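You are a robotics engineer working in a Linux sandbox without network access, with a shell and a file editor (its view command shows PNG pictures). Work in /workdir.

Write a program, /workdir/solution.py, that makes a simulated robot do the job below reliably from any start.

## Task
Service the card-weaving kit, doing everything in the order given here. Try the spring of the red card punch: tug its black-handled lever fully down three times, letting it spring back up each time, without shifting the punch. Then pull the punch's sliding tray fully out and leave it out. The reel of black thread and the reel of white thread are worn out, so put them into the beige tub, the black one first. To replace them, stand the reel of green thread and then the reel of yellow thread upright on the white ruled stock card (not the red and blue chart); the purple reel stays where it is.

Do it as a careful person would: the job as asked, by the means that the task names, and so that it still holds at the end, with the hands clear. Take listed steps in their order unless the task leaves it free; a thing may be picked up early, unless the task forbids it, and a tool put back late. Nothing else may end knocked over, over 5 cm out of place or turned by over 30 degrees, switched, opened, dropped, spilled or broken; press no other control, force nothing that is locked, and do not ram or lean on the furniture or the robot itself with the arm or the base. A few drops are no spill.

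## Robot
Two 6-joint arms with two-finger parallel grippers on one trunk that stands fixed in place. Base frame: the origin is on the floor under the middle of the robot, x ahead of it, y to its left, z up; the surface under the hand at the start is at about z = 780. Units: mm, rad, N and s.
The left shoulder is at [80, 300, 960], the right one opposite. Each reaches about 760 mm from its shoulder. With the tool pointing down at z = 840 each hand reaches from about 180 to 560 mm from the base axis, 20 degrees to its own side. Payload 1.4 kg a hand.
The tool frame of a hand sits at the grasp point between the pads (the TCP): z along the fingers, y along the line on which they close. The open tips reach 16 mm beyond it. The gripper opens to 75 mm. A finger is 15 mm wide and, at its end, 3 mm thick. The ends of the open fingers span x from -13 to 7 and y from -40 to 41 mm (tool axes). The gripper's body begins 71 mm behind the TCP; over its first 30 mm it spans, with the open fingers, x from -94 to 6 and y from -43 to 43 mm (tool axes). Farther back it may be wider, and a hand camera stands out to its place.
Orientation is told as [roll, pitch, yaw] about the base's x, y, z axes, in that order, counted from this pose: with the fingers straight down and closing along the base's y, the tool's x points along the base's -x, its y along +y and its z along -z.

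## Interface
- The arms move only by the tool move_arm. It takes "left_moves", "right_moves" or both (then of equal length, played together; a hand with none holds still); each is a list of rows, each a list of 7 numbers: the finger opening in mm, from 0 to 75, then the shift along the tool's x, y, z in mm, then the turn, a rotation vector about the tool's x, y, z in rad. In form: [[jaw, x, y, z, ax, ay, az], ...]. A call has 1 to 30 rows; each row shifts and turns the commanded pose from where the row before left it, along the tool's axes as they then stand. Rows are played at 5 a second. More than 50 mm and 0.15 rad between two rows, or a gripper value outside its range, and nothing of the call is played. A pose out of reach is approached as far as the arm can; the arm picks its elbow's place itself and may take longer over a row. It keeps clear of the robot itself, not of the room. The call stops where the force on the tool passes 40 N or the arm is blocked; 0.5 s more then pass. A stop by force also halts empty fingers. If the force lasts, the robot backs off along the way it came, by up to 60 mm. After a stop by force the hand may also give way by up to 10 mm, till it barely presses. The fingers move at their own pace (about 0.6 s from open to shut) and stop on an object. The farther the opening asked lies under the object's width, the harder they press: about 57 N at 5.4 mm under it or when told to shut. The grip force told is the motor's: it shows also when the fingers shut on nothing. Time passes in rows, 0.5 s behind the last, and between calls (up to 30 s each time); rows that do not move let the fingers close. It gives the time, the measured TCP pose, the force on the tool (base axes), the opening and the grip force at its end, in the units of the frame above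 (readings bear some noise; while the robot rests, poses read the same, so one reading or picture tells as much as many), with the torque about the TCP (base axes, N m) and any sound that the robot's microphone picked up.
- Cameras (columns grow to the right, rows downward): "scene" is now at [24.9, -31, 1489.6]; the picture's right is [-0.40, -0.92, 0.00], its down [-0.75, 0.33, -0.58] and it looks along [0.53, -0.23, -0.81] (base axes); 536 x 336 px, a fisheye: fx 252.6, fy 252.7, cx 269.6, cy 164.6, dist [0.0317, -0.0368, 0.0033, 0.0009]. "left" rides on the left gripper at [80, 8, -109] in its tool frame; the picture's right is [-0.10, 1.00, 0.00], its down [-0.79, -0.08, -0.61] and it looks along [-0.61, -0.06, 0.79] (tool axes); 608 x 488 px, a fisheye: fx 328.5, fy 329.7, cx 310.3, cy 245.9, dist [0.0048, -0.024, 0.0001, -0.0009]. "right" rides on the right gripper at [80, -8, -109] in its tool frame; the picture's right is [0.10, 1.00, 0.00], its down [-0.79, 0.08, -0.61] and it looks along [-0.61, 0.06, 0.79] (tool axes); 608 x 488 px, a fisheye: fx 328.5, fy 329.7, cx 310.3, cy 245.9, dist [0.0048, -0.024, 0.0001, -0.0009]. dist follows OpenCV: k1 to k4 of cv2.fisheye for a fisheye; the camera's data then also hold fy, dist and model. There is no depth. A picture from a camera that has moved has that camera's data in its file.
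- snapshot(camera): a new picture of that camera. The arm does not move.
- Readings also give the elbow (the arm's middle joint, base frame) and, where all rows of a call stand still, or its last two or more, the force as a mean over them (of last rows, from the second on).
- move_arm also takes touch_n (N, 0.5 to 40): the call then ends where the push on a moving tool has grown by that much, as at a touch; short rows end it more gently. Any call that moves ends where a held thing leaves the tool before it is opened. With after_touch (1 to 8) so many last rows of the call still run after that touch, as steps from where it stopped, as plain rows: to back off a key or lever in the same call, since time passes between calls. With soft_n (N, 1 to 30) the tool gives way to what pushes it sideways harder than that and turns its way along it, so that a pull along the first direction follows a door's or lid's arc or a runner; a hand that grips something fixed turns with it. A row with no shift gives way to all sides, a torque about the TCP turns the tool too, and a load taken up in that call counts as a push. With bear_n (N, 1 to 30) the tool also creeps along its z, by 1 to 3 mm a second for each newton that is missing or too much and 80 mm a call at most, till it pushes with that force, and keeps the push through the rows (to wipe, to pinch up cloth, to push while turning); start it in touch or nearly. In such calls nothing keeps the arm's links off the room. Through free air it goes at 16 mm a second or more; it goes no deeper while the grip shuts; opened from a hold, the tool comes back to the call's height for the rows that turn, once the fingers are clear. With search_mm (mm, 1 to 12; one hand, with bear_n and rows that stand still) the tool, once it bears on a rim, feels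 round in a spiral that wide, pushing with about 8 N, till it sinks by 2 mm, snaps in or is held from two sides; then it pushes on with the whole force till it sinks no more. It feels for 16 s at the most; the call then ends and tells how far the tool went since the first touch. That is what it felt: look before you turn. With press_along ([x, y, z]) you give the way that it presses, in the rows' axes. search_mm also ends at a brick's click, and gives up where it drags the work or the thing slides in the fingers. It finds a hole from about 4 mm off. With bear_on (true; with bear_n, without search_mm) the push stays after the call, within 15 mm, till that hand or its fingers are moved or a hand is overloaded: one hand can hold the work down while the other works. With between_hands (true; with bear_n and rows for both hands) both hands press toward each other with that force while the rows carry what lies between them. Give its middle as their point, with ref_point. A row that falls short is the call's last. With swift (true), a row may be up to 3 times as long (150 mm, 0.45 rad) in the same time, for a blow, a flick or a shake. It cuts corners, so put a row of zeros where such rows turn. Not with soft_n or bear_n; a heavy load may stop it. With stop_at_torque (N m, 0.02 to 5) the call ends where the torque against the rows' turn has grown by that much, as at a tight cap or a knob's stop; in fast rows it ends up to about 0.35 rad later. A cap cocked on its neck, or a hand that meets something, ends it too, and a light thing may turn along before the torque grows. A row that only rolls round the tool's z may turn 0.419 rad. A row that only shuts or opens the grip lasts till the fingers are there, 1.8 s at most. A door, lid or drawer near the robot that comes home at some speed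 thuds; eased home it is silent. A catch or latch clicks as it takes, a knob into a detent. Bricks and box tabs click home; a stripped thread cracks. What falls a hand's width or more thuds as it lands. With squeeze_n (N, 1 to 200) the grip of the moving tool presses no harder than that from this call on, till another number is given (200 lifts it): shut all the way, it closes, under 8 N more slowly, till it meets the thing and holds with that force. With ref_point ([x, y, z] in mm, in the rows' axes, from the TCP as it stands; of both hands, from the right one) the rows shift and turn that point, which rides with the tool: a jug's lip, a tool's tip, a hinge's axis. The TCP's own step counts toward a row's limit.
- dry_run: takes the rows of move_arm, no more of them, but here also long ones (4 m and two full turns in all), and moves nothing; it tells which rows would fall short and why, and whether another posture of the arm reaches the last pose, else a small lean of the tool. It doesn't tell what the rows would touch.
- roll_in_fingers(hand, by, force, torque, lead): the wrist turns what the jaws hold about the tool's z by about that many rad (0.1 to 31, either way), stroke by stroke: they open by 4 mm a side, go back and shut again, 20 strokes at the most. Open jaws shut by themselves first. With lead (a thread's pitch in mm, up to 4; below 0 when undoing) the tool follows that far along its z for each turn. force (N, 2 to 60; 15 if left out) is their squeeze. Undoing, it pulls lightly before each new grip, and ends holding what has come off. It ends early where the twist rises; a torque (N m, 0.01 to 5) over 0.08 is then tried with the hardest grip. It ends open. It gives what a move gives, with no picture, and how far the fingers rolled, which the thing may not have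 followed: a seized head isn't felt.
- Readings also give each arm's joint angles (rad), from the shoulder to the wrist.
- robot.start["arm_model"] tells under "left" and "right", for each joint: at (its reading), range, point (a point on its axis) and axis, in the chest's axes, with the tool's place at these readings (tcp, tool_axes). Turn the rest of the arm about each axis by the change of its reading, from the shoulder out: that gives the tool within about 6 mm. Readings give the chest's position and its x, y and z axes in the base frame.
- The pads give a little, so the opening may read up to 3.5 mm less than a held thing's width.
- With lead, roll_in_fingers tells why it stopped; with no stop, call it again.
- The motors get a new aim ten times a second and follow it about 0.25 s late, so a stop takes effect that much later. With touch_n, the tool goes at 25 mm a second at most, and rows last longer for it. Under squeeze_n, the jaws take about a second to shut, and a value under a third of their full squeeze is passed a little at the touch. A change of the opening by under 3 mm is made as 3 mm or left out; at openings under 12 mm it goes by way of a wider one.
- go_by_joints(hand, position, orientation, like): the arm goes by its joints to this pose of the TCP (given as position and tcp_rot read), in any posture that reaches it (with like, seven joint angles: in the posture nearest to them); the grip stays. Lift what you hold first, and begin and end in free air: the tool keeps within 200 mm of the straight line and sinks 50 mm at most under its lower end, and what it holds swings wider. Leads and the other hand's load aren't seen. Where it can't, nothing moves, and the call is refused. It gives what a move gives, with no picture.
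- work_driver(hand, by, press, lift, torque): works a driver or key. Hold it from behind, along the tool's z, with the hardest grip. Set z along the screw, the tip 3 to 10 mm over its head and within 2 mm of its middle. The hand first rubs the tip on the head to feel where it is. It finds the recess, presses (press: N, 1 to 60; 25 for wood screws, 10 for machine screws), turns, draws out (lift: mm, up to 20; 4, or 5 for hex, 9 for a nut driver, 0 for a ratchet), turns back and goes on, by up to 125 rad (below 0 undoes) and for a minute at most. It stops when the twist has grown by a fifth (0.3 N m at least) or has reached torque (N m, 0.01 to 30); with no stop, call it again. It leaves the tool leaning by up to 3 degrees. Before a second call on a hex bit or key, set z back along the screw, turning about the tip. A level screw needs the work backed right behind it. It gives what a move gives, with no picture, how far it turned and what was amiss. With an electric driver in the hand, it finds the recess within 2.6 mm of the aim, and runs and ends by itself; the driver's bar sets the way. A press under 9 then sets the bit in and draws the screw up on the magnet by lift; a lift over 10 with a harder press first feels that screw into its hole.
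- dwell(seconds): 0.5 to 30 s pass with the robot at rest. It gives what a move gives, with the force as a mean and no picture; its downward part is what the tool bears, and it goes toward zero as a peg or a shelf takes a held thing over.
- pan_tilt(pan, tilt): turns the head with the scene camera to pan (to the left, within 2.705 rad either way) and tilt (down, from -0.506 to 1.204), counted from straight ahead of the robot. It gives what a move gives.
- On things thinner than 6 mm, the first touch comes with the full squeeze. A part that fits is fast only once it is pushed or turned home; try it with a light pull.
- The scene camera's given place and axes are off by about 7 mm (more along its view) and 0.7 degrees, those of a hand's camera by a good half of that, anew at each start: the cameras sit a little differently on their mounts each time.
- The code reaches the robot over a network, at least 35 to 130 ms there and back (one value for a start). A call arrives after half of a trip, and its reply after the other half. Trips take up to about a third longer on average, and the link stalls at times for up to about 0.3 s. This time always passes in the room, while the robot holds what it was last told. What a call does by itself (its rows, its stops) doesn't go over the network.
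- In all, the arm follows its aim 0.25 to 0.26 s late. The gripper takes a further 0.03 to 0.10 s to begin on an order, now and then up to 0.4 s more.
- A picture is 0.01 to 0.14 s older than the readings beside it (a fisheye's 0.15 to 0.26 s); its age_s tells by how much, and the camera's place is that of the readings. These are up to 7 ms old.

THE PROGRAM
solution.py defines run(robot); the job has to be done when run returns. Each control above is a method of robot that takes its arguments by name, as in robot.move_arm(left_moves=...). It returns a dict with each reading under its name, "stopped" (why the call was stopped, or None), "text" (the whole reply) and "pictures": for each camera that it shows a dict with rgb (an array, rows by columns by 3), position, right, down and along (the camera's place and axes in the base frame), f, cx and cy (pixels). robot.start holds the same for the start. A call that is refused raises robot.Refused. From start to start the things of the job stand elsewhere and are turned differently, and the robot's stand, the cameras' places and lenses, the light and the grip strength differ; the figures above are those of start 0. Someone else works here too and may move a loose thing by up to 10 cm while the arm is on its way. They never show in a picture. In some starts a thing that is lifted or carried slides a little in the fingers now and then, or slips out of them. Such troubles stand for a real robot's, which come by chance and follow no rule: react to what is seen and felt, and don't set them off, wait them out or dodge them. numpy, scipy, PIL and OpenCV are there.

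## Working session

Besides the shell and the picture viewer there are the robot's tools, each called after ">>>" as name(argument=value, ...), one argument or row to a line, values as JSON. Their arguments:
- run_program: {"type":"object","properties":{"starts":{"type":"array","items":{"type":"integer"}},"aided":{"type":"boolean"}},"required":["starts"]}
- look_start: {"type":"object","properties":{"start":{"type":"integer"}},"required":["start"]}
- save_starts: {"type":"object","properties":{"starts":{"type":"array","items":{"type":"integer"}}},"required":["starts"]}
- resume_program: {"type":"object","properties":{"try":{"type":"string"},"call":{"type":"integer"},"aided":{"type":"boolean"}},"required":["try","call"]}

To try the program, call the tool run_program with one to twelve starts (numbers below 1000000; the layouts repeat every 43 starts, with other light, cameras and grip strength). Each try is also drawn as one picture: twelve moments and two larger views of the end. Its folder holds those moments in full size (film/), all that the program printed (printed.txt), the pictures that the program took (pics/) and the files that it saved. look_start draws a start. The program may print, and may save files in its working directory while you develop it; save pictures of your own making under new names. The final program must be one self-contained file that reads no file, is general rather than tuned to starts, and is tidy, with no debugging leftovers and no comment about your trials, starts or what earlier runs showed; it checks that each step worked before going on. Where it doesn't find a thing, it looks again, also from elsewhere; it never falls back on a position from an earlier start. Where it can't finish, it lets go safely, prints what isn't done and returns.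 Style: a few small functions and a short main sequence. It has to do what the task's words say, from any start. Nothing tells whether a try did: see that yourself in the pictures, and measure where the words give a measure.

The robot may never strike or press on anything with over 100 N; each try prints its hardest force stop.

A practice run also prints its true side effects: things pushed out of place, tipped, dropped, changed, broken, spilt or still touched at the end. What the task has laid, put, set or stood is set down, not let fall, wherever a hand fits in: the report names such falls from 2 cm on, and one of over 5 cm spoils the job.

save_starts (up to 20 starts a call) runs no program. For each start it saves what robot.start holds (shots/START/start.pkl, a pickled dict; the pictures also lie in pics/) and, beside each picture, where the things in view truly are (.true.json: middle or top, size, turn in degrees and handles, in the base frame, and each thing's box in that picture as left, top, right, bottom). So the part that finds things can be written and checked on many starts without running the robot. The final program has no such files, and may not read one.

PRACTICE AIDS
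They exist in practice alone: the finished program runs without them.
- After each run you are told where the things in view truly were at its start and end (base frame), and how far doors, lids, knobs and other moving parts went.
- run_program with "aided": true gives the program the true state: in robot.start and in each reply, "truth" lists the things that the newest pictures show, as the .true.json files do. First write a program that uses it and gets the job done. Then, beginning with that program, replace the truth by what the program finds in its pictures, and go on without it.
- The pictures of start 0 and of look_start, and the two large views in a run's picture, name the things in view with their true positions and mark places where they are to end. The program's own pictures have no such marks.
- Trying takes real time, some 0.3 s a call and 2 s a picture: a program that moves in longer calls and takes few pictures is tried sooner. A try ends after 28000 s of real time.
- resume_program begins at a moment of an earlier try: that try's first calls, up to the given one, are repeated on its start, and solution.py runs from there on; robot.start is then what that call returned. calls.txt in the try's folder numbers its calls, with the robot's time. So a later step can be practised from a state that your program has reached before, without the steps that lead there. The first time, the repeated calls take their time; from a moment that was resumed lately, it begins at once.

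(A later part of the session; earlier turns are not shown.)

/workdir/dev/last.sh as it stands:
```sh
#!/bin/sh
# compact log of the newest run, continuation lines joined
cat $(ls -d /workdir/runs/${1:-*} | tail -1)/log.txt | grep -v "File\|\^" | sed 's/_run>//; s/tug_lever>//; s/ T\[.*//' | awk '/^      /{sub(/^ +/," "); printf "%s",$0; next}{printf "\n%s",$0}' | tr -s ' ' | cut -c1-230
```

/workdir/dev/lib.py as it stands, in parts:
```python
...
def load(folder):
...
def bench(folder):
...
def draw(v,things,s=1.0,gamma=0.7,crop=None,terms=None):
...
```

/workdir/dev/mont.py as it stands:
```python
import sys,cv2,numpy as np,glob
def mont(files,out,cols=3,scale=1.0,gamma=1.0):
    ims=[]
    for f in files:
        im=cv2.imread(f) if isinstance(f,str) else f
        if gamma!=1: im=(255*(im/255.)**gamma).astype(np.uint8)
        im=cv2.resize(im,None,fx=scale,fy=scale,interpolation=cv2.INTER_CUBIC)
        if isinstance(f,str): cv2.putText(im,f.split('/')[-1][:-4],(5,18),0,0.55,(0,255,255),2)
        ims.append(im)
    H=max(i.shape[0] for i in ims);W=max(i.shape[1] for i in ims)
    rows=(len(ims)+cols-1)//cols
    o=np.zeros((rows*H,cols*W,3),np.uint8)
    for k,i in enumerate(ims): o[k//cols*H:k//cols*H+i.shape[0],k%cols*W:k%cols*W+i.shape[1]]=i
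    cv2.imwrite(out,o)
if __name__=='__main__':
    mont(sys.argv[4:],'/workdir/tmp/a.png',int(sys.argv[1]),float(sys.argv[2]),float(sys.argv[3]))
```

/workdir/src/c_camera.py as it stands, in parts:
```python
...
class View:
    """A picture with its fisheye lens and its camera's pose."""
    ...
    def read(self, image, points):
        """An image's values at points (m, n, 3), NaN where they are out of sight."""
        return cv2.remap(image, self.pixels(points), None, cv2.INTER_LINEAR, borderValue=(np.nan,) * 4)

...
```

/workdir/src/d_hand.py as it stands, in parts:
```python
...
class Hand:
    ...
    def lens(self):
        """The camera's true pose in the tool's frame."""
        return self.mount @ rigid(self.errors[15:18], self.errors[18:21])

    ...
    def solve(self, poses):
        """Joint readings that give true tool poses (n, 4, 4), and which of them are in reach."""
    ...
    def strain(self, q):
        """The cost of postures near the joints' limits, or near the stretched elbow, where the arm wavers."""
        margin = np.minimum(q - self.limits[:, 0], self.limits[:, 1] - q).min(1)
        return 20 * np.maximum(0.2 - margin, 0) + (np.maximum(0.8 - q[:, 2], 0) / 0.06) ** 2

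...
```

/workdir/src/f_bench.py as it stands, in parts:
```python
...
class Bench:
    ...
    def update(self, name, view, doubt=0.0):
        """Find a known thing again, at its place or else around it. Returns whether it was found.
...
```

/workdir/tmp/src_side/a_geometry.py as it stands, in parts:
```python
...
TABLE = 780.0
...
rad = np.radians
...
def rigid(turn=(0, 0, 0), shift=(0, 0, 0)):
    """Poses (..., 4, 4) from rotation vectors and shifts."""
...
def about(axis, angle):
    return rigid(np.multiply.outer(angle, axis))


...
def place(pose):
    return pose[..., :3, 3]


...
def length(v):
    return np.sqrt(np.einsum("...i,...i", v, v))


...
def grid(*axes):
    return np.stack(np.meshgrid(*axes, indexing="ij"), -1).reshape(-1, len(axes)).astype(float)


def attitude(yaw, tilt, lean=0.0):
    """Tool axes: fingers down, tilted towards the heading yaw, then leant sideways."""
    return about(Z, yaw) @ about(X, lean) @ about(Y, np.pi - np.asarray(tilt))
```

>>> run_program(
  starts=[52,53,54,56,57],
  aided=true,
)

```text
start 52: the program ran to its end; ended at 1439 s after 721 calls; force stops 0; side effects: none; picture: runs/049_start52/film.png
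truly, at the start (base frame, mm): card punch lever middle [667.0, 60.0, 932.0], turned to -0.0 degrees (shut 0.0, open 36.0); card punch tray middle [659.0, 60.0, 801.0], slid to 0.0 (shut 0.0, open 120.0); thread spool middle [590.0, -154.0, 805.0], turned -90.0 degrees; waste tub middle [605.0, -381.0, 828.0], turned -19.0 degrees; thread spool middle [590.0, -186.0, 805.0], turned -90.0 degrees; thread spool middle [431.0, 98.0, 801.0], turned -32.0 degrees; pasteboard stock card middle [408.0, -107.0, 780.0], turned 95.0 degrees; thread spool middle [392.0, -280.0, 801.0], turned -52.0 degrees; ink pad middle [470.0, 450.0, 788.0], turned -90.0 degrees; thread spool middle [480.0, -470.0, 801.0], turned -90.0 degrees; sponge middle [600.0, 300.0, 796.0]; bead dish middle [590.0, -170.0, 796.0], turned -90.0 degrees; rubber stamp middle [630.0, 470.0, 819.0], turned -90.0 degrees; threading chart middle [733.0, -280.0, 780.0], its own corners [[677.0, -190.0, 780.0], [671.0, -365.0, 780.0], [789.0, -370.0, 780.0], [795.0, -194.0, 780.0]], 100% lying open; green card blank middle [740.0, 375.0, 780.0], turned -95.0 degrees; card punch middle [630.0, 60.0, 827.0], turned -90.0 degrees
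truly, at the end (base frame, mm): card punch lever middle [667.0, 60.0, 932.0], turned to -0.0 degrees (shut 0.0, open 36.0); card punch tray middle [539.0, 60.0, 801.0], slid to 120.0 (shut 0.0, open 120.0); waste tub middle [619.0, -389.0, 828.0], turned -16.0 degrees; thread spool middle [590.0, -186.0, 805.0], turned -90.0 degrees; thread spool middle [431.0, 98.0, 801.0], turned -32.0 degrees; pasteboard stock card middle [408.0, -107.0, 780.0], turned 95.0 degrees; thread spool middle [392.0, -280.0, 801.0], turned -52.0 degrees; thread spool middle [480.0, -470.0, 801.0], turned -90.0 degrees; ink pad middle [470.0, 450.0, 788.0], turned -90.0 degrees; sponge middle [600.0, 300.0, 796.0]; rubber stamp middle [630.0, 470.0, 819.0], turned -90.0 degrees; bead dish middle [590.0, -170.0, 796.0], turned -90.0 degrees
truly, parts that move: card punch lever turns from 0 (shut) to 36 (open) degrees: -0 at the start, -0 to 29.4 on the way, -0 at the end; card punch tray slides from 0 (shut) to 120 (open) mm: 0 at the start, 0 to 120 on the way, 120 at the end; card punch ram slides from 0 (shut) to 10 (open) mm: -0 at the start, -0 to 8 on the way, -0 at the end; bead box lid turns from 0 (shut) to 170 (open) degrees: -0 at the start, -0 to -0 on the way, -0 at the end
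emulated slip of black
the black reel is nowhere to be seen
the black reel is nowhere to be seen
the black reel is nowhere to be seen
the black reel is nowhere to be seen
Stopped: the black reel is nowhere to be seen. Not done: the black reel into the tub, the white reel into the tub, the green reel onto the card, the yellow reel onto the card, seeing that the green reel still stands there.
calls 721 pictures 188 cpu 500 MB 1203

start 53: the program ran to its end; ended at 1129 s after 591 calls; force stops 0; side effects: none; picture: runs/049_start53/film.png
truly, at the start (base frame, mm): card punch lever middle [717.0, 60.0, 932.0], turned to -0.0 degrees (shut 0.0, open 36.0); card punch tray middle [709.0, 60.0, 801.0], slid to 0.0 (shut 0.0, open 120.0); thread spool middle [640.0, -154.0, 805.0], turned -90.0 degrees; waste tub middle [646.0, -328.0, 828.0], turned 28.0 degrees; thread spool middle [640.0, -186.0, 805.0], turned -90.0 degrees; thread spool middle [554.0, -67.0, 801.0], turned 107.0 degrees; pasteboard stock card middle [487.0, -190.0, 780.0], turned -126.0 degrees; thread spool middle [445.0, -311.0, 801.0], turned 123.0 degrees; ink pad middle [520.0, 450.0, 788.0], turned -90.0 degrees; thread spool middle [530.0, -470.0, 801.0], turned -90.0 degrees; sponge middle [650.0, 300.0, 796.0]; bead dish middle [640.0, -170.0, 796.0], turned -90.0 degrees; rubber stamp middle [680.0, 470.0, 819.0], turned -90.0 degrees; threading chart middle [783.0, -280.0, 780.0], its own corners [[727.0, -190.0, 780.0], [721.0, -365.0, 780.0], [839.0, -370.0, 780.0], [845.0, -194.0, 780.0]], 100% lying open; green card blank middle [790.0, 375.0, 780.0], turned -95.0 degrees; card punch middle [680.0, 60.0, 827.0], turned -90.0 degrees
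truly, at the end (base frame, mm): card punch lever middle [717.0, 60.0, 932.0], turned to -0.0 degrees (shut 0.0, open 36.0); card punch tray middle [589.0, 60.0, 801.0], slid to 120.0 (shut 0.0, open 120.0); waste tub middle [644.0, -328.0, 828.0], turned 28.0 degrees; thread spool middle [640.0, -186.0, 805.0], turned -90.0 degrees; thread spool middle [554.0, -67.0, 801.0], turned 107.0 degrees; pasteboard stock card middle [487.0, -190.0, 780.0], turned -126.0 degrees; thread spool middle [445.0, -311.0, 801.0], turned 123.0 degrees; ink pad middle [520.0, 450.0, 788.0], turned -90.0 degrees; thread spool middle [530.0, -470.0, 801.0], turned -90.0 degrees; sponge middle [650.0, 300.0, 796.0]; rubber stamp middle [680.0, 470.0, 819.0], turned -90.0 degrees
truly, parts that move: card punch lever turns from 0 (shut) to 36 (open) degrees: -0 at the start, -0 to 29.4 on the way, -0 at the end; card punch tray slides from 0 (shut) to 120 (open) mm: 0 at the start, 0 to 120 on the way, 120 at the end; bead box lid turns from 0 (shut) to 170 (open) degrees: -0 at the start, -0 to -0 on the way, -0 at the end; card punch ram slides from 0 (shut) to 10 (open) mm: -0 at the start, -0 to 8 on the way, -0 at the end
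emulated slip of black
the black reel is nowhere to be seen
the black reel is nowhere to be seen
the black reel is nowhere to be seen
the black reel is nowhere to be seen
Stopped: the black reel is nowhere to be seen. Not done: the black reel into the tub, the white reel into the tub, the green reel onto the card, the yellow reel onto the card, seeing that the green reel still stands there.
calls 591 pictures 146 cpu 379 MB 1014

start 54: the program ran to its end; ended at 776 s after 432 calls; force stops 0; side effects: reel green was dropped, not set down; picture: runs/049_start54/film.png
truly, at the start (base frame, mm): card punch lever middle [717.0, 110.0, 932.0], turned to -0.0 degrees (shut 0.0, open 36.0); card punch tray middle [709.0, 110.0, 801.0], slid to 0.0 (shut 0.0, open 120.0); thread spool middle [640.0, -104.0, 805.0], turned -90.0 degrees; waste tub middle [658.0, -346.0, 828.0], turned -81.0 degrees; thread spool middle [640.0, -136.0, 805.0], turned -90.0 degrees; thread spool middle [489.0, 4.0, 801.0], turned 58.0 degrees; pasteboard stock card middle [499.0, -119.0, 780.0], turned -73.0 degrees; thread spool middle [502.0, -295.0, 801.0], turned 131.0 degrees; thread spool middle [530.0, -420.0, 801.0], turned -90.0 degrees; ink pad middle [520.0, 500.0, 788.0], turned -90.0 degrees; sponge middle [650.0, 350.0, 796.0]; bead dish middle [640.0, -120.0, 796.0], turned -90.0 degrees; rubber stamp middle [680.0, 520.0, 819.0], turned -90.0 degrees; card punch middle [680.0, 110.0, 827.0], turned -90.0 degrees; threading chart middle [783.0, -230.0, 780.0], its own corners [[727.0, -140.0, 780.0], [721.0, -315.0, 780.0], [839.0, -320.0, 780.0], [845.0, -144.0, 780.0]], 100% lying open; green card blank middle [790.0, 425.0, 780.0], turned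 -95.0 degrees
truly, at the end (base frame, mm): card punch lever middle [717.0, 110.0, 932.0], turned to -0.0 degrees (shut 0.0, open 36.0); card punch tray middle [589.0, 110.0, 801.0], slid to 120.0 (shut 0.0, open 120.0); waste tub middle [658.0, -346.0, 828.0], turned -81.0 degrees; thread spool middle [518.0, -110.0, 802.0], turned 48.0 degrees; pasteboard stock card middle [499.0, -119.0, 780.0], turned -73.0 degrees; thread spool middle [500.0, -150.0, 802.0], turned -169.0 degrees; thread spool middle [530.0, -420.0, 801.0], turned -90.0 degrees; ink pad middle [520.0, 500.0, 788.0], turned -90.0 degrees; sponge middle [650.0, 350.0, 796.0]; rubber stamp middle [680.0, 520.0, 819.0], turned -90.0 degrees
truly, parts that move: card punch lever turns from 0 (shut) to 36 (open) degrees: -0 at the start, -0 to 29.4 on the way, -0 at the end; card punch tray slides from 0 (shut) to 120 (open) mm: 0 at the start, 0 to 120 on the way, 120 at the end; card punch ram slides from 0 (shut) to 10 (open) mm: -0 at the start, -0 to 8 on the way, -0 at the end; bead box lid turns from 0 (shut) to 170 (open) degrees: -0 at the start, -0 to -0 on the way, -0 at the end
emulated slip of black
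emulated slip of white
emulated slip of green
emulated slip of yellow
calls 432 pictures 58 cpu 96 MB 479

start 56: the program ran to its end; ended at 771 s after 416 calls; force stops 0; side effects: reel yellow was dropped, not set down; picture: runs/049_start56/film.png
truly, at the start (base frame, mm): card punch lever middle [717.0, 60.0, 932.0], turned to -0.0 degrees (shut 0.0, open 36.0); card punch tray middle [709.0, 60.0, 801.0], slid to 0.0 (shut 0.0, open 120.0); thread spool middle [640.0, -154.0, 805.0], turned -90.0 degrees; waste tub middle [673.0, -371.0, 828.0], turned -16.0 degrees; thread spool middle [640.0, -186.0, 805.0], turned -90.0 degrees; thread spool middle [603.0, -67.0, 801.0], turned 89.0 degrees; pasteboard stock card middle [489.0, -103.0, 780.0], turned -178.0 degrees; thread spool middle [487.0, -415.0, 801.0], turned -141.0 degrees; ink pad middle [520.0, 450.0, 788.0], turned -90.0 degrees; thread spool middle [530.0, -470.0, 801.0], turned -90.0 degrees; sponge middle [650.0, 300.0, 796.0]; bead dish middle [640.0, -170.0, 796.0], turned -90.0 degrees; rubber stamp middle [680.0, 470.0, 819.0], turned -90.0 degrees; threading chart middle [783.0, -280.0, 780.0], its own corners [[727.0, -190.0, 780.0], [721.0, -365.0, 780.0], [839.0, -370.0, 780.0], [845.0, -194.0, 780.0]], 100% lying open; green card blank middle [790.0, 375.0, 780.0], turned -95.0 degrees; card punch middle [680.0, 60.0, 827.0], turned -90.0 degrees
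truly, at the end (base frame, mm): card punch lever middle [717.0, 60.0, 932.0], turned to -0.0 degrees (shut 0.0, open 36.0); card punch tray middle [589.0, 60.0, 801.0], slid to 120.0 (shut 0.0, open 120.0); thread spool middle [705.0, -360.0, 806.0], turned -35.0 degrees; waste tub middle [674.0, -372.0, 828.0], turned -15.0 degrees; thread spool middle [681.0, -388.0, 806.0], turned -129.0 degrees; thread spool middle [467.0, -100.0, 802.0], turned 98.0 degrees; pasteboard stock card middle [489.0, -103.0, 780.0], turned -178.0 degrees; thread spool middle [511.0, -101.0, 802.0], turned -101.0 degrees; ink pad middle [520.0, 450.0, 788.0], turned -90.0 degrees; thread spool middle [530.0, -470.0, 801.0], turned -90.0 degrees; sponge middle [650.0, 300.0, 796.0]; rubber stamp middle [680.0, 470.0, 819.0], turned -90.0 degrees
truly, parts that move: card punch lever turns from 0 (shut) to 36 (open) degrees: -0 at the start, -0 to 29.4 on the way, -0 at the end; card punch tray slides from 0 (shut) to 120 (open) mm: 0 at the start, 0 to 120 on the way, 120 at the end; bead box lid turns from 0 (shut) to 170 (open) degrees: -0 at the start, -0 to -0 on the way, -0 at the end; card punch ram slides from 0 (shut) to 10 (open) mm: -0 at the start, -0 to 8 on the way, -0 at the end
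emulated slip of black
emulated slip of white
emulated slip of green
emulated slip of yellow
calls 416 pictures 59 cpu 96 MB 507

start 57: the program ran to its end; ended at 1155 s after 589 calls; force stops 0; side effects: none; picture: runs/049_start57/film.png
truly, at the start (base frame, mm): card punch lever middle [667.0, 60.0, 932.0], turned to -0.0 degrees (shut 0.0, open 36.0); card punch tray middle [659.0, 60.0, 801.0], slid to 0.0 (shut 0.0, open 120.0); thread spool middle [590.0, -154.0, 805.0], turned -90.0 degrees; waste tub middle [616.0, -337.0, 828.0], turned 150.0 degrees; thread spool middle [590.0, -186.0, 805.0], turned -90.0 degrees; thread spool middle [425.0, 32.0, 801.0], turned -35.0 degrees; pasteboard stock card middle [462.0, -88.0, 780.0], turned 111.0 degrees; thread spool middle [385.0, -252.0, 801.0], turned 103.0 degrees; ink pad middle [470.0, 450.0, 788.0], turned -90.0 degrees; thread spool middle [480.0, -470.0, 801.0], turned -90.0 degrees; sponge middle [600.0, 300.0, 796.0]; bead dish middle [590.0, -170.0, 796.0], turned -90.0 degrees; rubber stamp middle [630.0, 470.0, 819.0], turned -90.0 degrees; threading chart middle [733.0, -280.0, 780.0], its own corners [[677.0, -190.0, 780.0], [671.0, -365.0, 780.0], [789.0, -370.0, 780.0], [795.0, -194.0, 780.0]], 100% lying open; green card blank middle [740.0, 375.0, 780.0], turned -95.0 degrees; card punch middle [630.0, 60.0, 827.0], turned -90.0 degrees
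truly, at the end (base frame, mm): card punch lever middle [667.0, 60.0, 932.0], turned to -0.0 degrees (shut 0.0, open 36.0); card punch tray middle [539.0, 60.0, 801.0], slid to 120.0 (shut 0.0, open 120.0); waste tub middle [618.0, -340.0, 828.0], turned 150.0 degrees; thread spool middle [590.0, -186.0, 805.0], turned -90.0 degrees; thread spool middle [425.0, 32.0, 801.0], turned -35.0 degrees; pasteboard stock card middle [462.0, -88.0, 780.0], turned 111.0 degrees; thread spool middle [385.0, -252.0, 801.0], turned 103.0 degrees; ink pad middle [470.0, 450.0, 788.0], turned -90.0 degrees; thread spool middle [480.0, -470.0, 801.0], turned -90.0 degrees; sponge middle [600.0, 300.0, 796.0]; rubber stamp middle [630.0, 470.0, 819.0], turned -90.0 degrees; bead dish middle [590.0, -170.0, 796.0], turned -90.0 degrees
truly, parts that move: card punch lever turns from 0 (shut) to 36 (open) degrees: -0 at the start, -0 to 29.4 on the way, -0 at the end; card punch tray slides from 0 (shut) to 120 (open) mm: 0 at the start, 0 to 120 on the way, 120 at the end; card punch ram slides from 0 (shut) to 10 (open) mm: -0 at the start, -0 to 8 on the way, -0 at the end; bead box lid turns from 0 (shut) to 170 (open) degrees: -0 at the start, -0 to -0 on the way, -0 at the end
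emulated slip of black
the black reel is nowhere to be seen
the black reel is nowhere to be seen
the black reel is nowhere to be seen
the black reel is nowhere to be seen
Stopped: the black reel is nowhere to be seen. Not done: the black reel into the tub, the white reel into the tub, the green reel onto the card, the yellow reel onto the card, seeing that the green reel still stands there.
calls 589 pictures 146 cpu 384 MB 1004
```

```bash
cd /workdir; for s in 52 53 57; do echo "=== $s"; dev/last.sh "049_start$s" | grep -A34 "== DROP" | grep -v "^ view" | cut -c1-190 | head -34; done
```

```text
=== 52
== DROP black
#202 353s move_reel>put>set_down>follow>steer>_drop r n3 [ 604.3 -393.5 936.5] y-14 t35 l-8 F[-0.8 -0.1 -0.5] w26.7 g16.0 in hand [-4. 7.1 2.1] tilt 10/10 foot 895
#203 354s move_reel>put>set_down>follow>steer>_drop r n2 [ 605.4 -393.5 936.9] y-14 t36 l-8 F[-8.4 1.7 -1.1] w39.9 g0.2 MOVED waste tub [14. -8. 0.] in hand [68. 54. 92.1] tilt 90/11 foot 77
#204 358s move_reel>put>set_down>follow>steer>_drop r n4 [ 605.3 -394.3 933.5] y-15 t36 l-8 F[-2.3 0.3 -0.2] w0.0 g37.0 in hand [66.2 53.9 89.2] tilt 90/10 foot 778
#206 362s recover>let_go>grip>_drop r n5 [ 605.3 -394.1 933.5] y-14 t36 l-8 F[-0.8 0.5 -0.4] w46.5 g0.1
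#207 364s recover>withdraw>steer>_drop r n7 [ 603.3 -393.7 943.2] y-14 t36 l-8 F[ 2.4 0.1 -1.4] w46.5 g0.1
#208 366s recover>withdraw>steer>_drop r n8 [ 601.4 -393.7 984.1] y-15 t41 l-8 F[ 5.2 -0.9 1.2] w46.5 g0.0
#209 368s recover>withdraw>steer>_drop r n6 [ 599.2 -390.7 1005.7] y-15 t42 l-8 F[-1.4 0.2 -2.4] w46.5 g0.1
#210 370s recover>withdraw>steer>_drop r n7 [ 597. -387.6 1030.2] y-15 t45 l-8 F[ 4.3 -0.5 1.3] w46.5 g0.0
#211 372s recover>withdraw>steer>_drop r n6 [ 595.3 -387.4 1053.5] y-15 t47 l-8 F[-2.6 -0.6 -2.6] w46.5 g0.0
#212 374s move_reel>arrived>inspect>view_point>travel>_drop r n7 [ 544.7 -372.9 943.8] y-1 t21 l-0 F[4. 0.4 2.2] w46.5 g0.0
#214 picture 31 right move_reel>arrived>inspect>refresh>look>view
 fit tub v1 n1 [ 618.6 -391.4 780. ] yaw0 up1.00 s0.67 moved [11.3 -6.5 0. ] 0.1s
 fit white v1 n1 [ 591.9 -190. 805.5] yaw0 up1.00 s0.71 moved [-0.3 -1.8 0. ] 0.2s
 fit purple v1 n1 [ 476.6 -471.2 801.5] yaw0 up1.00 s0.81 moved [-1.8 1.4 0. ] 0.0s
#215 377s move_reel>arrived>inspect>view_point>travel>_drop r n4 [ 524.6 -382.6 1014.1] y0 t21 l-0 F[-7.7 2. -4. ] w46.5 g0.0
#217 picture 32 right move_reel>arrived>inspect>refresh>look>view
 fit known black v1 n1 [ 619.7 -386. 805.5] yaw0 up1.00 s0.27 moved [ 7.1 14.3 0. ] 0.1s
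 fit black v1 n4244 [ 664.8 -310.8 801.5] yaw0 up1.00 s0.00 moved [52.2 89.5 -4. ] 0.1s
 fit white v1 n1 [ 592. -189.8 805.5] yaw0 up1.00 s0.63 moved [-0.3 -1.7 0. ] 0.1s
 fit purple v1 n1 [ 476.6 -470.3 801.5] yaw0 up1.00 s0.68 moved [0. 0.8 0. ] 0.0s
#218 381s move_reel>arrived>inspect>view_point>travel>_drop r n3 [ 524.8 -382.4 1014.5] y0 t21 l-0 F[-6.1 2.3 -3.9] w46.5 g0.0
#220 picture 33 right move_reel>arrived>inspect>refresh>look>view
 fit known black v1 n1 [ 609.3 -400.2 805.5] yaw0 up1.00 s0.21 moved [-3.2 0.1 0. ] 0.1s
 fit black v1 n4244 [ 665.3 -312. 801.5] yaw0 up1.00 s0.00 moved [52.7 88.4 -4. ] 0.1s
 fit white v1 n1 [ 592.1 -189.6 805.5] yaw0 up1.00 s0.64 moved [-0.1 -1.4 0. ] 0.1s
 fit purple v1 n1 [ 477.3 -469.4 801.5] yaw0 up1.00 s0.71 moved [0.7 1.8 0. ] 0.0s
 fit black v2 n4244 [ 696.7 -270.4 801.5] yaw0 up1.00 s0.00 moved [ 84.1 129.9 -4. ] 0.1s
 fit black v2 n50928 [ 733.1 -297.7 794. ] yaw67 up0.00 s0.00 moved [120.5 102.7 -11.5] 0.2s
 fit black v2 n1 [ 726.4 -300.3 798.3] yaw-136 up-0.18 s0.00 moved [113.8 100.1 -7.2] 0.1s
#221 386s move_reel>arrived>inspect>view_point>travel>_drop r n7 [ 532.4 -330.5 998.3] y-36 t24 l-0 F[ 7.8 -1.1 2.4] w46.5 g0.1
#223 picture 34 right move_reel>arrived>inspect>refresh>look>view
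=== 53
== DROP black
#198 338s move_reel>put>set_down>follow>steer>_drop r n3 [ 641.8 -306.2 942.1] y-17 t35 l16 F[-5.7 0.8 -1.2] w25.7 g16.4 in hand [-4.6 -2.6 0.4] tilt 34/34 foot 900
#199 339s move_reel>put>set_down>follow>steer>_drop r n2 [ 643.8 -306.3 942.4] y-17 t36 l16 F[-0.1 0.5 0.8] w39.8 g0.1 |heard: thud MOVED waste tub [-2. 0. 0.] in hand [ 69.5 -83.1 85.8] til
#200 342s move_reel>put>set_down>follow>steer>_drop r n4 [ 643.9 -306.2 942.2] y-17 t36 l16 F[-7.3 1.1 -1.2] w0.0 g34.5 in hand [ 69.7 -82.4 85.6] tilt 90/35 foot 781
#202 346s recover>let_go>grip>_drop r n5 [ 644.3 -306.2 943.5] y-17 t36 l16 F[-0.6 0.6 0.1] w45.5 g0.1
#203 348s recover>withdraw>steer>_drop r n7 [ 642.9 -305.3 954.4] y-17 t37 l16 F[ 2.9 -0.4 -1.1] w45.5 g0.0
#204 351s recover>withdraw>steer>_drop r n8 [ 638.6 -305.7 987.8] y-17 t40 l16 F[ 3.6 -0.9 -0.4] w45.5 g0.0
#205 353s recover>withdraw>steer>_drop r n7 [ 638.4 -303.5 1017.9] y-17 t43 l16 F[-1.6 -0.3 -2.1] w45.5 g0.1
#206 354s recover>withdraw>steer>_drop r n6 [ 634.6 -301.9 1038.9] y-17 t45 l16 F[ 4.2 -1.7 0. ] w45.5 g0.1
#207 356s recover>withdraw>steer>_drop r n7 [ 632.8 -301.3 1065.6] y-18 t47 l16 F[-1.8 -0.2 -2.9] w45.5 g0.1
#208 358s move_reel>arrived>inspect>view_point>travel>_drop r n7 [ 545.6 -330.4 969.7] y4 t25 l-0 F[-5.5 -0.2 -2.3] w45.5 g0.2
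#210 picture 31 right move_reel>arrived>inspect>refresh>look>view
 fit card v1 n1 [ 487. -190. 780.] yaw54 up1.00 s0.84 moved [-1.2 0.3 0. ] 0.0s
 fit tub v1 n1 [ 647.9 -327.4 780. ] yaw0 up1.00 s0.71 moved [-2.3 1.3 0. ] 0.1s
 fit white v1 n1 [ 638.7 -186.5 805.5] yaw0 up1.00 s0.71 moved [-1.3 -0.4 0. ] 0.2s
 fit green v1 n1 [553.8 -68. 801.5] yaw0 up1.00 s0.69 moved [-0.7 -0.4 0. ] 0.0s
 fit purple v1 n1 [ 530.6 -469.4 801.5] yaw0 up1.00 s0.80 moved [-0.6 1.6 0. ] 0.0s
#211 362s move_reel>arrived>inspect>view_point>travel>_drop r n4 [ 550.9 -323.7 1003.7] y13 t25 l-0 F[-12. 1. -5.5] w45.5 g0.1
#213 picture 32 right move_reel>arrived>inspect>refresh>look>view
 fit card v1 n1 [ 487.5 -189.6 780. ] yaw54 up1.00 s0.80 moved [-0.7 0.7 0. ] 0.0s
 fit tub v1 n1 [ 645.9 -328.7 780. ] yaw0 up1.00 s0.67 moved [-1.9 -1.2 0. ] 0.1s
 fit known black v1 n1 [ 648.1 -306.6 805.5] yaw0 up1.00 s0.27 moved [-8.2 -1.8 0. ] 0.1s
 fit black v1 n4141 [ 736.8 -234.1 801.5] yaw0 up1.00 s0.00 moved [80.5 70.8 -4. ] 0.1s
 fit white v1 n1 [ 639.5 -185.9 805.5] yaw0 up1.00 s0.69 moved [-0.4 0.3 0. ] 0.1s
 fit green v1 n1 [553.8 -66.5 801.5] yaw0 up1.00 s0.65 moved [-0.7 1. 0. ] 0.0s
#214 365s move_reel>arrived>inspect>view_point>travel>_drop r n3 [ 551.5 -323.9 1004.7] y13 t25 l-0 F[-6.1 1.3 -2.5] w45.5 g0.0
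#216 picture 33 right move_reel>arrived>inspect>refresh>look>view
 fit card v1 n1 [ 488.2 -189.4 780. ] yaw54 up1.00 s0.80 moved [0.1 1. 0. ] 0.0s
 fit tub v1 n1 [ 648.3 -327.8 780. ] yaw0 up1.00 s0.67 moved [ 0.4 -0.4 0. ] 0.1s
 fit known black v1 n1 [ 649.6 -306.7 805.5] yaw0 up1.00 s0.27 moved [-6.7 -1.9 0. ] 0.1s
 fit black v1 n4141 [ 738.5 -233.8 801.5] yaw0 up1.00 s0.00 moved [82.2 71. -4. ] 0.1s
 fit white v1 n1 [ 640.3 -185.4 805.5] yaw0 up1.00 s0.69 moved [0.4 0.7 0. ] 0.1s
=== 57
== DROP black
#196 343s move_reel>put>set_down>follow>steer>_drop r n6 [ 617.9 -347.8 927.5] y-14 t35 l-8 F[-1.7 0.2 1.6] w26.2 g16.0 in hand [-7.6 7. 2.5] tilt 21/21 foot 887
#197 344s move_reel>put>set_down>follow>steer>_drop r n2 [ 618.5 -346.6 924.6] y-15 t35 l-8 F[ 3.9 -0.3 0.5] w40.3 g0.0 |heard: thud MOVED waste tub [ 2. -3. 0.] in hand [86.1 44.6 69.9] til
#198 347s move_reel>put>set_down>follow>steer>_drop r n4 [ 618.7 -349.1 921.4] y-15 t35 l-8 F[-1.1 -0.1 -0.8] w0.0 g23.8 in hand [84.7 46.7 66.6] tilt 90/21 foot 778
#200 351s recover>let_go>grip>_drop r n5 [ 618.8 -348. 921.4] y-15 t35 l-8 F[-0.2 0.3 -0.1] w45.6 g0.1
#201 353s recover>withdraw>steer>_drop r n7 [ 616.2 -346.8 932.9] y-15 t36 l-8 F[ 1.9 0.3 -1. ] w45.6 g0.0
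#202 356s recover>withdraw>steer>_drop r n8 [ 613.7 -348.1 973.2] y-15 t40 l-8 F[ 5.9 -0.8 0.9] w45.6 g0.1
#203 357s recover>withdraw>steer>_drop r n6 [ 612.6 -344.9 992.2] y-15 t41 l-8 F[ 2.3 -0.8 -1. ] w45.6 g0.0
#204 360s recover>withdraw>steer>_drop r n7 [ 610.7 -342.9 1019.6] y-15 t44 l-8 F[12. 0. 4.2] w45.6 g0.1
#205 361s recover>withdraw>steer>_drop r n6 [ 608.6 -341. 1040.4] y-15 t46 l-8 F[-1.3 -0.1 -2.9] w45.6 g0.0
#206 363s move_reel>arrived>inspect>view_point>travel>_drop r n7 [ 557.2 -338.4 943.9] y4 t22 l-0 F[-0.6 -0.5 1.9] w45.6 g0.1
#208 picture 31 right move_reel>arrived>inspect>refresh>look>view
 fit tub v1 n1 [ 621. -339.4 780. ] yaw0 up1.00 s0.77 moved [ 0.8 -1.9 0. ] 0.1s
 fit black v1 n1 [ 625.5 -356.1 805.5] yaw0 up1.00 s0.12 moved [-1.4 -3. 0. ] 0.2s
 fit black v1 n4208 [ 585.9 -375. 805.5] yaw0 up1.00 s0.41 moved [-41. -21.9 0. ] 0.0s
 fit white v1 n1 [ 591.4 -185.6 805.5] yaw0 up1.00 s0.73 moved [0.3 2.1 0. ] 0.0s
#209 367s move_reel>arrived>inspect>view_point>travel>_drop r n4 [ 525.8 -334.2 997.6] y-5 t25 l0 F[-2.7 -0.2 -1.7] w45.6 g0.0
#211 picture 32 right move_reel>arrived>inspect>refresh>look>view
 fit tub v1 n1 [ 620.7 -341.6 780. ] yaw0 up1.00 s0.73 moved [-0.3 -2.2 0. ] 0.1s
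 fit known black v1 n1 [ 625.2 -355.6 805.5] yaw0 up1.00 s0.26 moved [-2.5 -0.6 0. ] 0.1s
 fit black v1 n4209 [ 691.2 -262.2 801.5] yaw0 up1.00 s0.00 moved [63.4 92.8 -4. ] 0.1s
 fit white v1 n1 [ 591.5 -187.7 805.5] yaw0 up1.00 s0.72 moved [0.4 0. 0. ] 0.1s
 fit purple v1 n1 [ 480.4 -470.1 801.5] yaw0 up1.00 s0.77 moved [-0.8 -0.9 0. ] 0.0s
#212 371s move_reel>arrived>inspect>view_point>travel>_drop r n3 [ 525.3 -337.4 997.6] y-5 t25 l0 F[ 2.6 -0.6 0.7] w45.6 g0.1
#214 picture 33 right move_reel>arrived>inspect>refresh>look>view
 fit tub v1 n1 [ 619.6 -340.4 780. ] yaw0 up1.00 s0.73 moved [-1.4 -1. 0. ] 0.1s
 fit known black v1 n1 [ 624.3 -359. 805.5] yaw0 up1.00 s0.26 moved [-3.4 -4. 0. ] 0.1s
 fit black v1 n4209 [ 691.7 -263.5 801.5] yaw0 up1.00 s0.00 moved [64. 91.5 -4. ] 0.1s
 fit white v1 n1 [ 591.1 -188.6 805.5] yaw0 up1.00 s0.71 moved [ 0.1 -0.9 0. ] 0.1s
 fit purple v1 n1 [ 480.5 -470.6 801.5] yaw0 up1.00 s0.77 moved [-0.7 -1.4 0. ] 0.0s
 fit black v2 n4209 [ 692.9 -233.2 801.5] yaw0 up1.00 s0.00 moved [ 65.1 121.8 -4. ] 0.1s
 fit black v2 n50508 [ 750. -252.9 794. ] yaw9 up0.00 s0.00 moved [122.3 102.1 -11.5] 0.2s
```

```bash
cd /workdir; for s in 54 56; do echo "=== $s"; dev/last.sh "049_start$s" | awk '/== DROP/{print; c=3; next} c>0{c--; if(c==0){print; next}} /plan_p|let_go>grip/ || /fit (known )?(black|white|green|yellow) v1 n[0-9][0-9]/ {print}' | sed 's/move_reel>//; s/>_drop//' | cut -c1-200 | awk '/== DROP/{f=1} f'; done; cat dev/show.py
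```

```text
=== 54
== DROP black
#202 351s pick>steer r n4 [ 633.8 -111.8 885.6] y61 t40 l-17 F[ 2.1 0.8 -1. ] w0.0 g41.8 in hand [43.8 22.3 43.8] tilt 0/1 foot 784
#204 355s recover>let_go>grip r n5 [ 633.2 -110.9 885.4] y61 t40 l-17 F[-1.6 -1. -1.1] w46.5 g0.1
 plan_pick ['black', 'tub'] right [604.1 -89.9 876.1] y-61 t40 l8 .. [ 625. -104. 824.1] y-59 t40 l8 .. [ 625. -104. 824.1] y-59 t40 l8 3.0s
 plan_put ['tub'] right [ 657.3 -327.6 945.1] y13 t46 l8 .. [ 665.3 -329.6 887.6] y13 t43 l8 .. [ 673.2 -331.6 830.1] y14 t40 l8 1.5s
#251 442s put>set_down>let_go>grip r n5 [ 669.6 -333.4 824. ] y14 t40 l8 F[ 1.4 -0.9 0.7] w35.8 g0.1
 fit known black v1 n517 [ 677.6 -333. 805.5] yaw10 up1.00 s0.70 moved [ 1.3 -3. -4.9] 0.1s
 fit known black v1 n6204 [ 694.4 -349.8 798. ] yaw118 up0.00 s0.39 moved [ 18.1 -19.8 -12.4] 0.0s
 fit known black v1 n517 [ 675.1 -332.1 805.5] yaw-11 up1.00 s0.69 moved [-2.6 0.9 0. ] 0.1s
 fit known black v1 n6204 [ 691.2 -325.8 798. ] yaw50 up0.00 s0.40 moved [13.6 7.2 -7.5] 0.0s
 plan_pick ['white', 'tub'] right [ 615.5 -156.6 876.1] y46 t40 l0 .. [ 631. -139.8 824.1] y44 t40 l0 .. [ 631. -139.8 824.1] y44 t40 l0 2.8s
== DROP white
#282 501s pick>steer r n4 [ 614.3 -155.9 880.7] y46 t40 l-0 F[-0.9 0.7 -1.5] w0.0 g29.0 in hand [20.2 9.4 60. ] tilt 0/0 foot 784
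#284 505s recover>let_go>grip r n5 [ 615.2 -155.7 881.5] y46 t40 l-0 F[ 2.3 0. -1.1] w45.6 g0.0
 fit known black v1 n517 [ 677. -333.5 805.5] yaw8 up1.00 s0.69 moved [ 1.9 -1.3 0. ] 0.1s
 fit known black v1 n6204 [ 692.5 -326.6 798. ] yaw52 up0.00 s0.41 moved [17.5 5.6 -7.5] 0.1s
 fit white v1 n4204 [ 621.3 -123.4 805.5] yaw0 up1.00 s0.62 moved [ 3.9 26.9 0. ] 0.1s
 fit white v1 n4204 [ 621.7 -121.6 805.5] yaw0 up1.00 s0.76 moved [ 4.2 28.8 0. ] 0.2s
 plan_pick ['white', 'tub'] right [ 609.9 -121.7 876.7] y-8 t35 l0 .. [ 615. -122.8 824.7] y-8 t35 l0 .. [ 615. -122.8 824.7] y-8 t35 l0 3.0s
 plan_put ['tub'] right [ 645.8 -360.3 963.6] y1 t41 l-16 .. [ 653.6 -363.3 906.1] y2 t38 l-16 .. [ 661.3 -366.3 848.6] y2 t35 l-16 4.4s
 fit known black v1 n517 [ 675.7 -332.7 805.5] yaw-9 up1.00 s0.82 moved [-1.3 0.8 0. ] 0.1s
 fit known black v1 n6204 [ 655.3 -312. 798. ] yaw155 up0.00 s0.45 moved [-21.7 21.5 -7.5] 0.0s
#328 588s put>set_down>let_go>grip r n5 [ 663.2 -368.4 849.3] y2 t35 l-16 F[2. 0.3 1.2] w36.1 g0.3
 fit known black v1 n379 [ 676.1 -332.3 805.5] yaw7 up1.00 s0.72 moved [0.5 0.4 0. ] 0.1s
 fit known black v1 n4548 [ 691.8 -326.6 798. ] yaw45 up0.00 s0.42 moved [16.1 6.1 -7.5] 0.0s
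 fit known white v1 n350 [ 668. -375.7 805.5] yaw-11 up1.00 s0.67 moved [ -2.2 -2.6 -24.8] 0.0s
 fit known white v1 n4200 [ 697.6 -354.5 798. ] yaw40 up0.00 s0.53 moved [ 27.3 18.6 -32.3] 0.0s
 plan_pick ['green', 'card'] right [480.2 1.4 865.3] y4 t20 l0 .. [485.4 1.4 813.3] y5 t20 l0 .. [485.4 1.4 813.3] y5 t20 l0 0.7s
 fit green v1 n4225 [545.2 -1.3 801.5] yaw0 up1.00 s0.76 moved [56. -6. 0.] 0.1s
 plan_pick ['green', 'card'] right [534.6 -4.4 864.3] y-2 t30 l0 .. [539.8 -4.4 812.3] y-2 t30 l0 .. [539.8 -4.4 812.3] y-2 t30 l0 0.6s
 plan_put ['card'] right [ 492.6 -149.5 860.3] y1 t30 l0 .. [ 502.5 -149.2 808.3] y1 t30 l0 .. [ 502.5 -149.2 808.3] y1 t30 l0 0.2s
== DROP green
#369 667s put>approach>travel r n4 [ 497.6 -146.2 858.2] y1 t30 l-0 F[ 1.3 0. -1.7] w0.0 g26.9 in hand [ 2. 28.2 55.9] tilt 0/0 foot 781
#371 671s recover>let_go>grip r n5 [ 497.6 -146.1 858.7] y1 t30 l-0 F[ 1.8 0.2 -1.4] w45.4 g0.0
 fit green v1 n4220 [ 519.6 -110.2 801.5] yaw0 up1.00 s0.76 moved [16.2 33.8 0. ] 0.1s
 plan_pick ['yellow', 'card'] right [ 492.4 -291.3 865.7] y-1 t15 l0 .. [ 496.9 -293.9 813.7] y-1 t15 l0 .. [ 496.9 -293.9 813.7] y-1 t15 l0 1.6s
 plan_put ['card'] right [ 499.1 -153. 864.7] y42 t15 l0 .. [ 506.6 -150. 812.7] y41 t15 l0 .. [ 506.6 -150. 812.7] y41 t15 l0 0.2s
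== DROP yellow
#412 743s put>approach>steer r n4 [ 498.1 -151.3 865.4] y42 t15 l0 F[-0.5 -0.6 -0.2] w0.0 g26.3 in hand [13.2 -1.3 50.5] tilt 0/0 foot 781
#414 747s recover>let_go>grip r n5 [ 497.4 -151.2 864.8] y42 t15 l0 F[-0.8 -0.4 -0.2] w45.6 g0.1
 fit yellow v1 n4112 [ 500.1 -150.3 801.5] yaw0 up1.00 s0.62 moved [-2. -0.1 0. ] 0.0s
=== 56
== DROP black
#192 344s pick>steer r n4 [ 632.2 -158.4 883.6] y76 t30 l-16 F[6.2 0.5 0.6] w0.0 g41.6 in hand [33.2 14.4 48.7] tilt 0/1 foot 784
#194 348s recover>let_go>grip r n5 [ 632.4 -158. 883.8] y76 t30 l-17 F[ 4.5 0. -0.1] w45.6 g0.1
 plan_pick ['black', 'tub'] right [ 624.8 -150.5 877. ] y-75 t30 l16 .. [ 629.8 -151.7 825. ] y-75 t30 l16 .. [ 629.8 -151.7 825. ] y-75 t30 l16 3.4s
 plan_put ['tub'] right [ 675. -354. 951.1] y13 t46 l8 .. [ 683. -356.3 893.6] y13 t43 l8 .. [ 690.9 -358.5 836.1] y14 t40 l8 3.1s
#237 434s put>set_down>let_go>grip r n5 [ 689.6 -357. 835.2] y14 t40 l8 F[ 5.3 -1.5 1.1] w36.3 g0.0
 fit known black v1 n517 [ 706.5 -359.9 805.5] yaw-12 up1.00 s0.69 moved [ 9.1 -6. -18. ] 0.1s
 fit known black v1 n6204 [ 694.5 -335.3 798. ] yaw145 up0.00 s0.36 moved [ -2.9 18.7 -25.5] 0.0s
 fit known black v1 n517 [ 705.9 -358.6 805.5] yaw5 up1.00 s0.66 moved [-0.6 1.3 0. ] 0.1s
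 fit known black v1 n6204 [ 647.7 -389.2 798. ] yaw37 up0.00 s0.37 moved [-58.8 -29.3 -7.5] 0.0s
 plan_pick ['white', 'tub'] right [ 633.3 -190.5 876.1] y59 t40 l-8 .. [ 638.3 -192. 824.1] y59 t40 l-8 .. [ 638.3 -192. 824.1] y59 t40 l-8 3.3s
 plan_put ['tub'] right [ 671.1 -388.4 960.2] y32 t41 l-16 .. [ 678.6 -390.1 902.7] y32 t38 l-16 .. [ 686.2 -391.9 845.2] y32 t35 l-16 4.9s
 fit known black v1 n517 [ 706.2 -357.7 805.5] yaw7 up1.00 s0.58 moved [0.3 1. 0. ] 0.1s
 fit known black v1 n6204 [ 652.2 -345.5 798. ] yaw-2 up0.00 s0.44 moved [-53.7 13.1 -7.5] 0.1s
== DROP white
#279 518s put>set_down>follow>steer r n4 [ 673.2 -392.5 939. ] y31 t40 l-16 F[ 1.2 -0.6 0.8] w0.0 g28.4 in hand [69.1 33.5 89.4] tilt 0/8 foot 784
#281 522s recover>let_go>grip r n5 [ 673.2 -391.2 938.3] y31 t40 l-16 F[ 3.3 -0.4 0.9] w45.6 g0.0
 fit known black v1 n337 [ 705.4 -360.1 805.5] yaw-2 up1.00 s0.71 moved [-0.8 -2.4 0. ] 0.1s
 fit known black v1 n4044 [ 716.6 -360.9 798. ] yaw51 up0.00 s0.44 moved [10.4 -3.2 -7.5] 0.0s
 plan_pick ['green', 'card'] right [593.1 -69.1 864.3] y-3 t30 l0 .. [598.3 -69.7 812.3] y-3 t30 l0 .. [598.3 -69.7 812.3] y-3 t30 l0 0.4s
== DROP green
#314 582s pick>steer r n4 [593.6 -70.8 868.6] y-4 t30 l-0 F[-2.5 -1.3 -1.5] w0.0 g26.8 in hand [32.1 0.1 50.5] tilt 0/1 foot 780
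#316 586s recover>let_go>grip r n5 [594. -70.6 869.3] y-4 t31 l-0 F[ 2.6 0.8 -0.1] w45.8 g0.1
 plan_pick ['green', 'card'] right [588.7 -70.9 864.3] y-3 t30 l0 .. [593.9 -71.6 812.3] y-3 t30 l0 .. [593.9 -71.6 812.3] y-3 t30 l0 0.4s
 plan_put ['card'] right [ 446.7 -104.9 863.8] y3 t31 l0 .. [ 456.2 -103.4 811.8] y4 t31 l0 .. [ 456.2 -103.4 811.8] y4 t31 l0 0.3s
#357 658s put>set_down>let_go>grip r n5 [ 460.8 -101.9 804.7] y4 t31 l0 F[-1.7 -0.1 3.4] w46.2 g0.0
 plan_pick ['yellow', 'card'] right [ 478.5 -409.4 865.7] y-5 t15 l0 .. [ 482.5 -412.8 813.7] y-5 t15 l0 .. [ 482.5 -412.8 813.7] y-5 t15 l0 1.7s
 plan_put ['card'] right [ 505.4 -102.5 866.2] y-4 t15 l-0 .. [ 515.4 -101.7 814.2] y-4 t15 l-0 .. [ 515.4 -101.7 814.2] y-4 t15 l-0 0.2s
== DROP yellow
#396 733s put>approach>steer r n4 [ 506.6 -100.5 866.6] y-3 t15 l-0 F[-2.9 -1.1 0.1] w0.0 g25.1 in hand [13. -2.3 50.3] tilt 0/0 foot 781
#398 738s recover>let_go>grip r n5 [505.8 -99.8 866.6] y-3 t15 l-0 F[-3.7 -1. 0.2] w45.8 g0.0
exec(open('/workdir/dev/lib.py').read())
import types
b=bench(glob.glob(f'/workdir/runs/{sys.argv[1]}*')[0]); cols,s=int(sys.argv[2]),float(sys.argv[3]); ims=[]
for a in sys.argv[4:]:
    v=b.views[int(a)] if a[0]!='#' else min(b.views,key=lambda v:abs(v.log['n']-int(a[1:])))
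    i=b.views.index(v); T=dict(b.views[min(i+1,len(b.views)-1)].log['things']); v.pose=v.log['pose']
    if v.log['held']: T[v.log['held']]=v.log['tool']@v.log['load']
    im=draw(v,T,s,0.65,terms=[0]); cv2.putText(im,f"{i} #{v.log['n']}",(5,18),0,0.6,(0,255,255),2); ims.append(im)
mont(ims,'/workdir/tmp/a.png',cols)
```

```bash
cd /workdir; python3 - <<'P'
exec(open('/workdir/dev/lib.py').read())
ims=[]
for s in (52,53,57):
    d=pickle.load(open(f'runs/049_start{s}/bench.pkl','rb'))
    for i in (28,29,31,32):
        x=d['views'][i]; v=View.__new__(View); v.__dict__.update(x); v.rgb=cv2.imdecode(x['rgb'],1); v.pose=x['log']['pose']
        ims.append(draw(v,{},1.3,0.7,(place(x['log']['things']['tub'])+50*Z,115)))
im=np.vstack([np.hstack(ims[i:i+4]) for i in (0,4,8)]); cv2.imwrite('tmp/a.png',im); print(im.shape)
P
```

```text
(894, 1192, 3)
```

View /workdir/tmp/a.png

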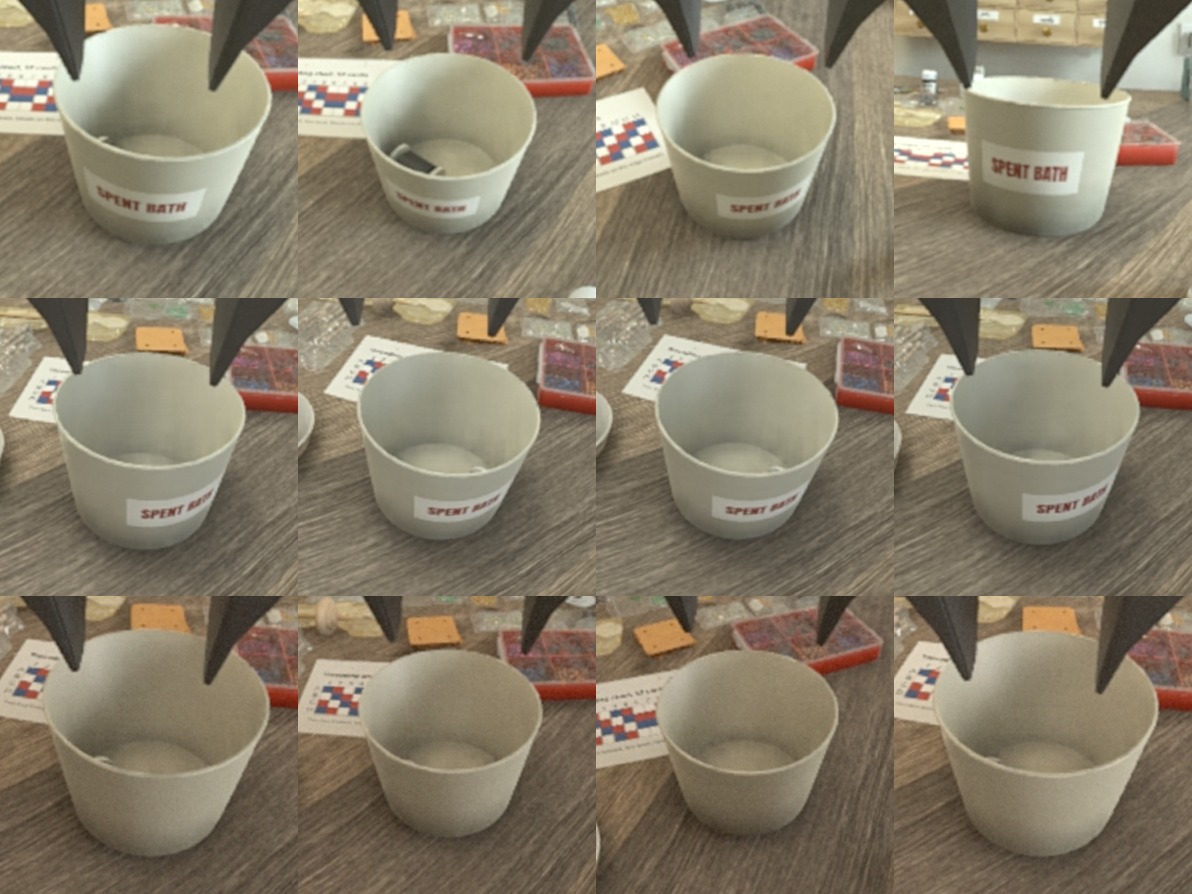

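```bash
cd /workdir; cat > tmp/t.py <<'P'
exec(open('/workdir/dev/lib.py').read())
np.set_printoptions(precision=2,suppress=True)
b=bench('runs/044_start20'); h=b.H['right']; print(h.limits.T); v=b.views[-1]
for reach in (450,530,580,640,680):
    tub=np.array([80+reach,-300,TABLE]); b.things={'tub':rigid(shift=tub)}
    for rolls in ([0],[-90,90],[-115,-90,-60,0,60,90,115]):
        tilt,lean,roll,dx,dy,z=grid(rad(np.arange(0,61,10)),rad([-20,0,20]),rad(rolls),np.arange(-140,61,20),[-80,-40,0,40,80],[150,190,230,270]).T
        poses=rigid(shift=tub+np.c_[dx,dy,z])@attitude(0*tilt,tilt,lean)@about(Z,roll)
        cams=poses@h.lens(); eye=place(cams)-tub
        d=place(np.linalg.inv(cams)@rigid(shift=tub+40*Z)); uv=np.arctan2(d[:,:2],d[:,2:])
        ok=(np.abs(uv[:,0])<0.6)&(uv[:,1]>-0.5)&(uv[:,1]<0.15)
        hid=(length(eye[:,:2])-60)/(eye[:,2]-94)*94+60-49-0 # hidden strip at the floor
        hid=49+( -60+ (length(eye[:,:2])-60)*94/(eye[:,2]-94))
        i=np.flatnonzero(ok); q,r=h.solve(poses[i]); i=i[r&(h.strain(q)<5)]
        k=i[hid[i].argmin()]; print(reach,len(rolls),'hidden %.0f'%hid[k],np.degrees([tilt[k],lean[k],roll[k]]),dx[k],dy[k],z[k],eye[k],uv[k])
P
python3 tmp/t.py
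```

```text
[[-2.52 -1.48  0.56 -1.48  0.09 -2.  ]
 [ 2.96  2.    2.99  1.48  3.05  2.  ]]
450 1 hidden -0 [10. 20.  0.] 20.0 40.0 150.0 [-76.15   1.15 235.48] [-0.4  -0.48]
450 2 hidden -43 [30. 20. 90.] 60.0 -40.0 150.0 [ -0.74   2.7  262.02] [-0.55 -0.3 ]
450 7 hidden -43 [30. 20. 90.] 60.0 -40.0 150.0 [ -0.74   2.7  262.02] [-0.55 -0.3 ]
530 1 hidden 39 [20.  0.  0.] -40.0 0.0 190.0 [-150.95   -7.27  265.49] [-0.   -0.42]
530 2 hidden -43 [30. 20. 90.] 60.0 -40.0 150.0 [ -0.74   2.7  262.02] [-0.55 -0.3 ]
530 7 hidden -43 [30. 20. 90.] 60.0 -40.0 150.0 [ -0.74   2.7  262.02] [-0.55 -0.3 ]
580 1 hidden 51 [ 30. -20.   0.] -60.0 -40.0 230.0 [-182.37  -27.99  284.24] [ 0.38 -0.46]
580 2 hidden -31 [ 40. -20. -90.] 40.0 40.0 150.0 [-24.42  -3.58 259.6 ] [ 0.5  -0.19]
580 7 hidden -38 [  30.    0. -115.] 20.0 80.0 150.0 [ -0.03  11.98 264.17] [ 0.51 -0.43]
640 1 hidden 79 [ 40. -20.   0.] -120.0 -80.0 270.0 [-250.08  -75.54  303.49] [ 0.47 -0.47]
640 2 hidden -11 [ 50. -20. -90.] 20.0 40.0 150.0 [-58.74  -7.86 247.83] [ 0.49 -0.18]
640 7 hidden -27 [  50.    0. -115.] 40.0 40.0 150.0 [-17.87 -28.02 250.43] [ 0.56 -0.07]
680 1 hidden 84 [ 40. -20.   0.] -140.0 -40.0 270.0 [-270.08  -35.54  303.49] [ 0.34 -0.47]
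680 2 hidden -3 [ 60. -20. -90.] 20.0 40.0 150.0 [-70.66 -12.93 233.9 ] [ 0.56 -0.13]
680 7 hidden -12 [  50.    0. -115.] 0.0 80.0 150.0 [-57.87  11.98 250.43] [ 0.57 -0.38]
```

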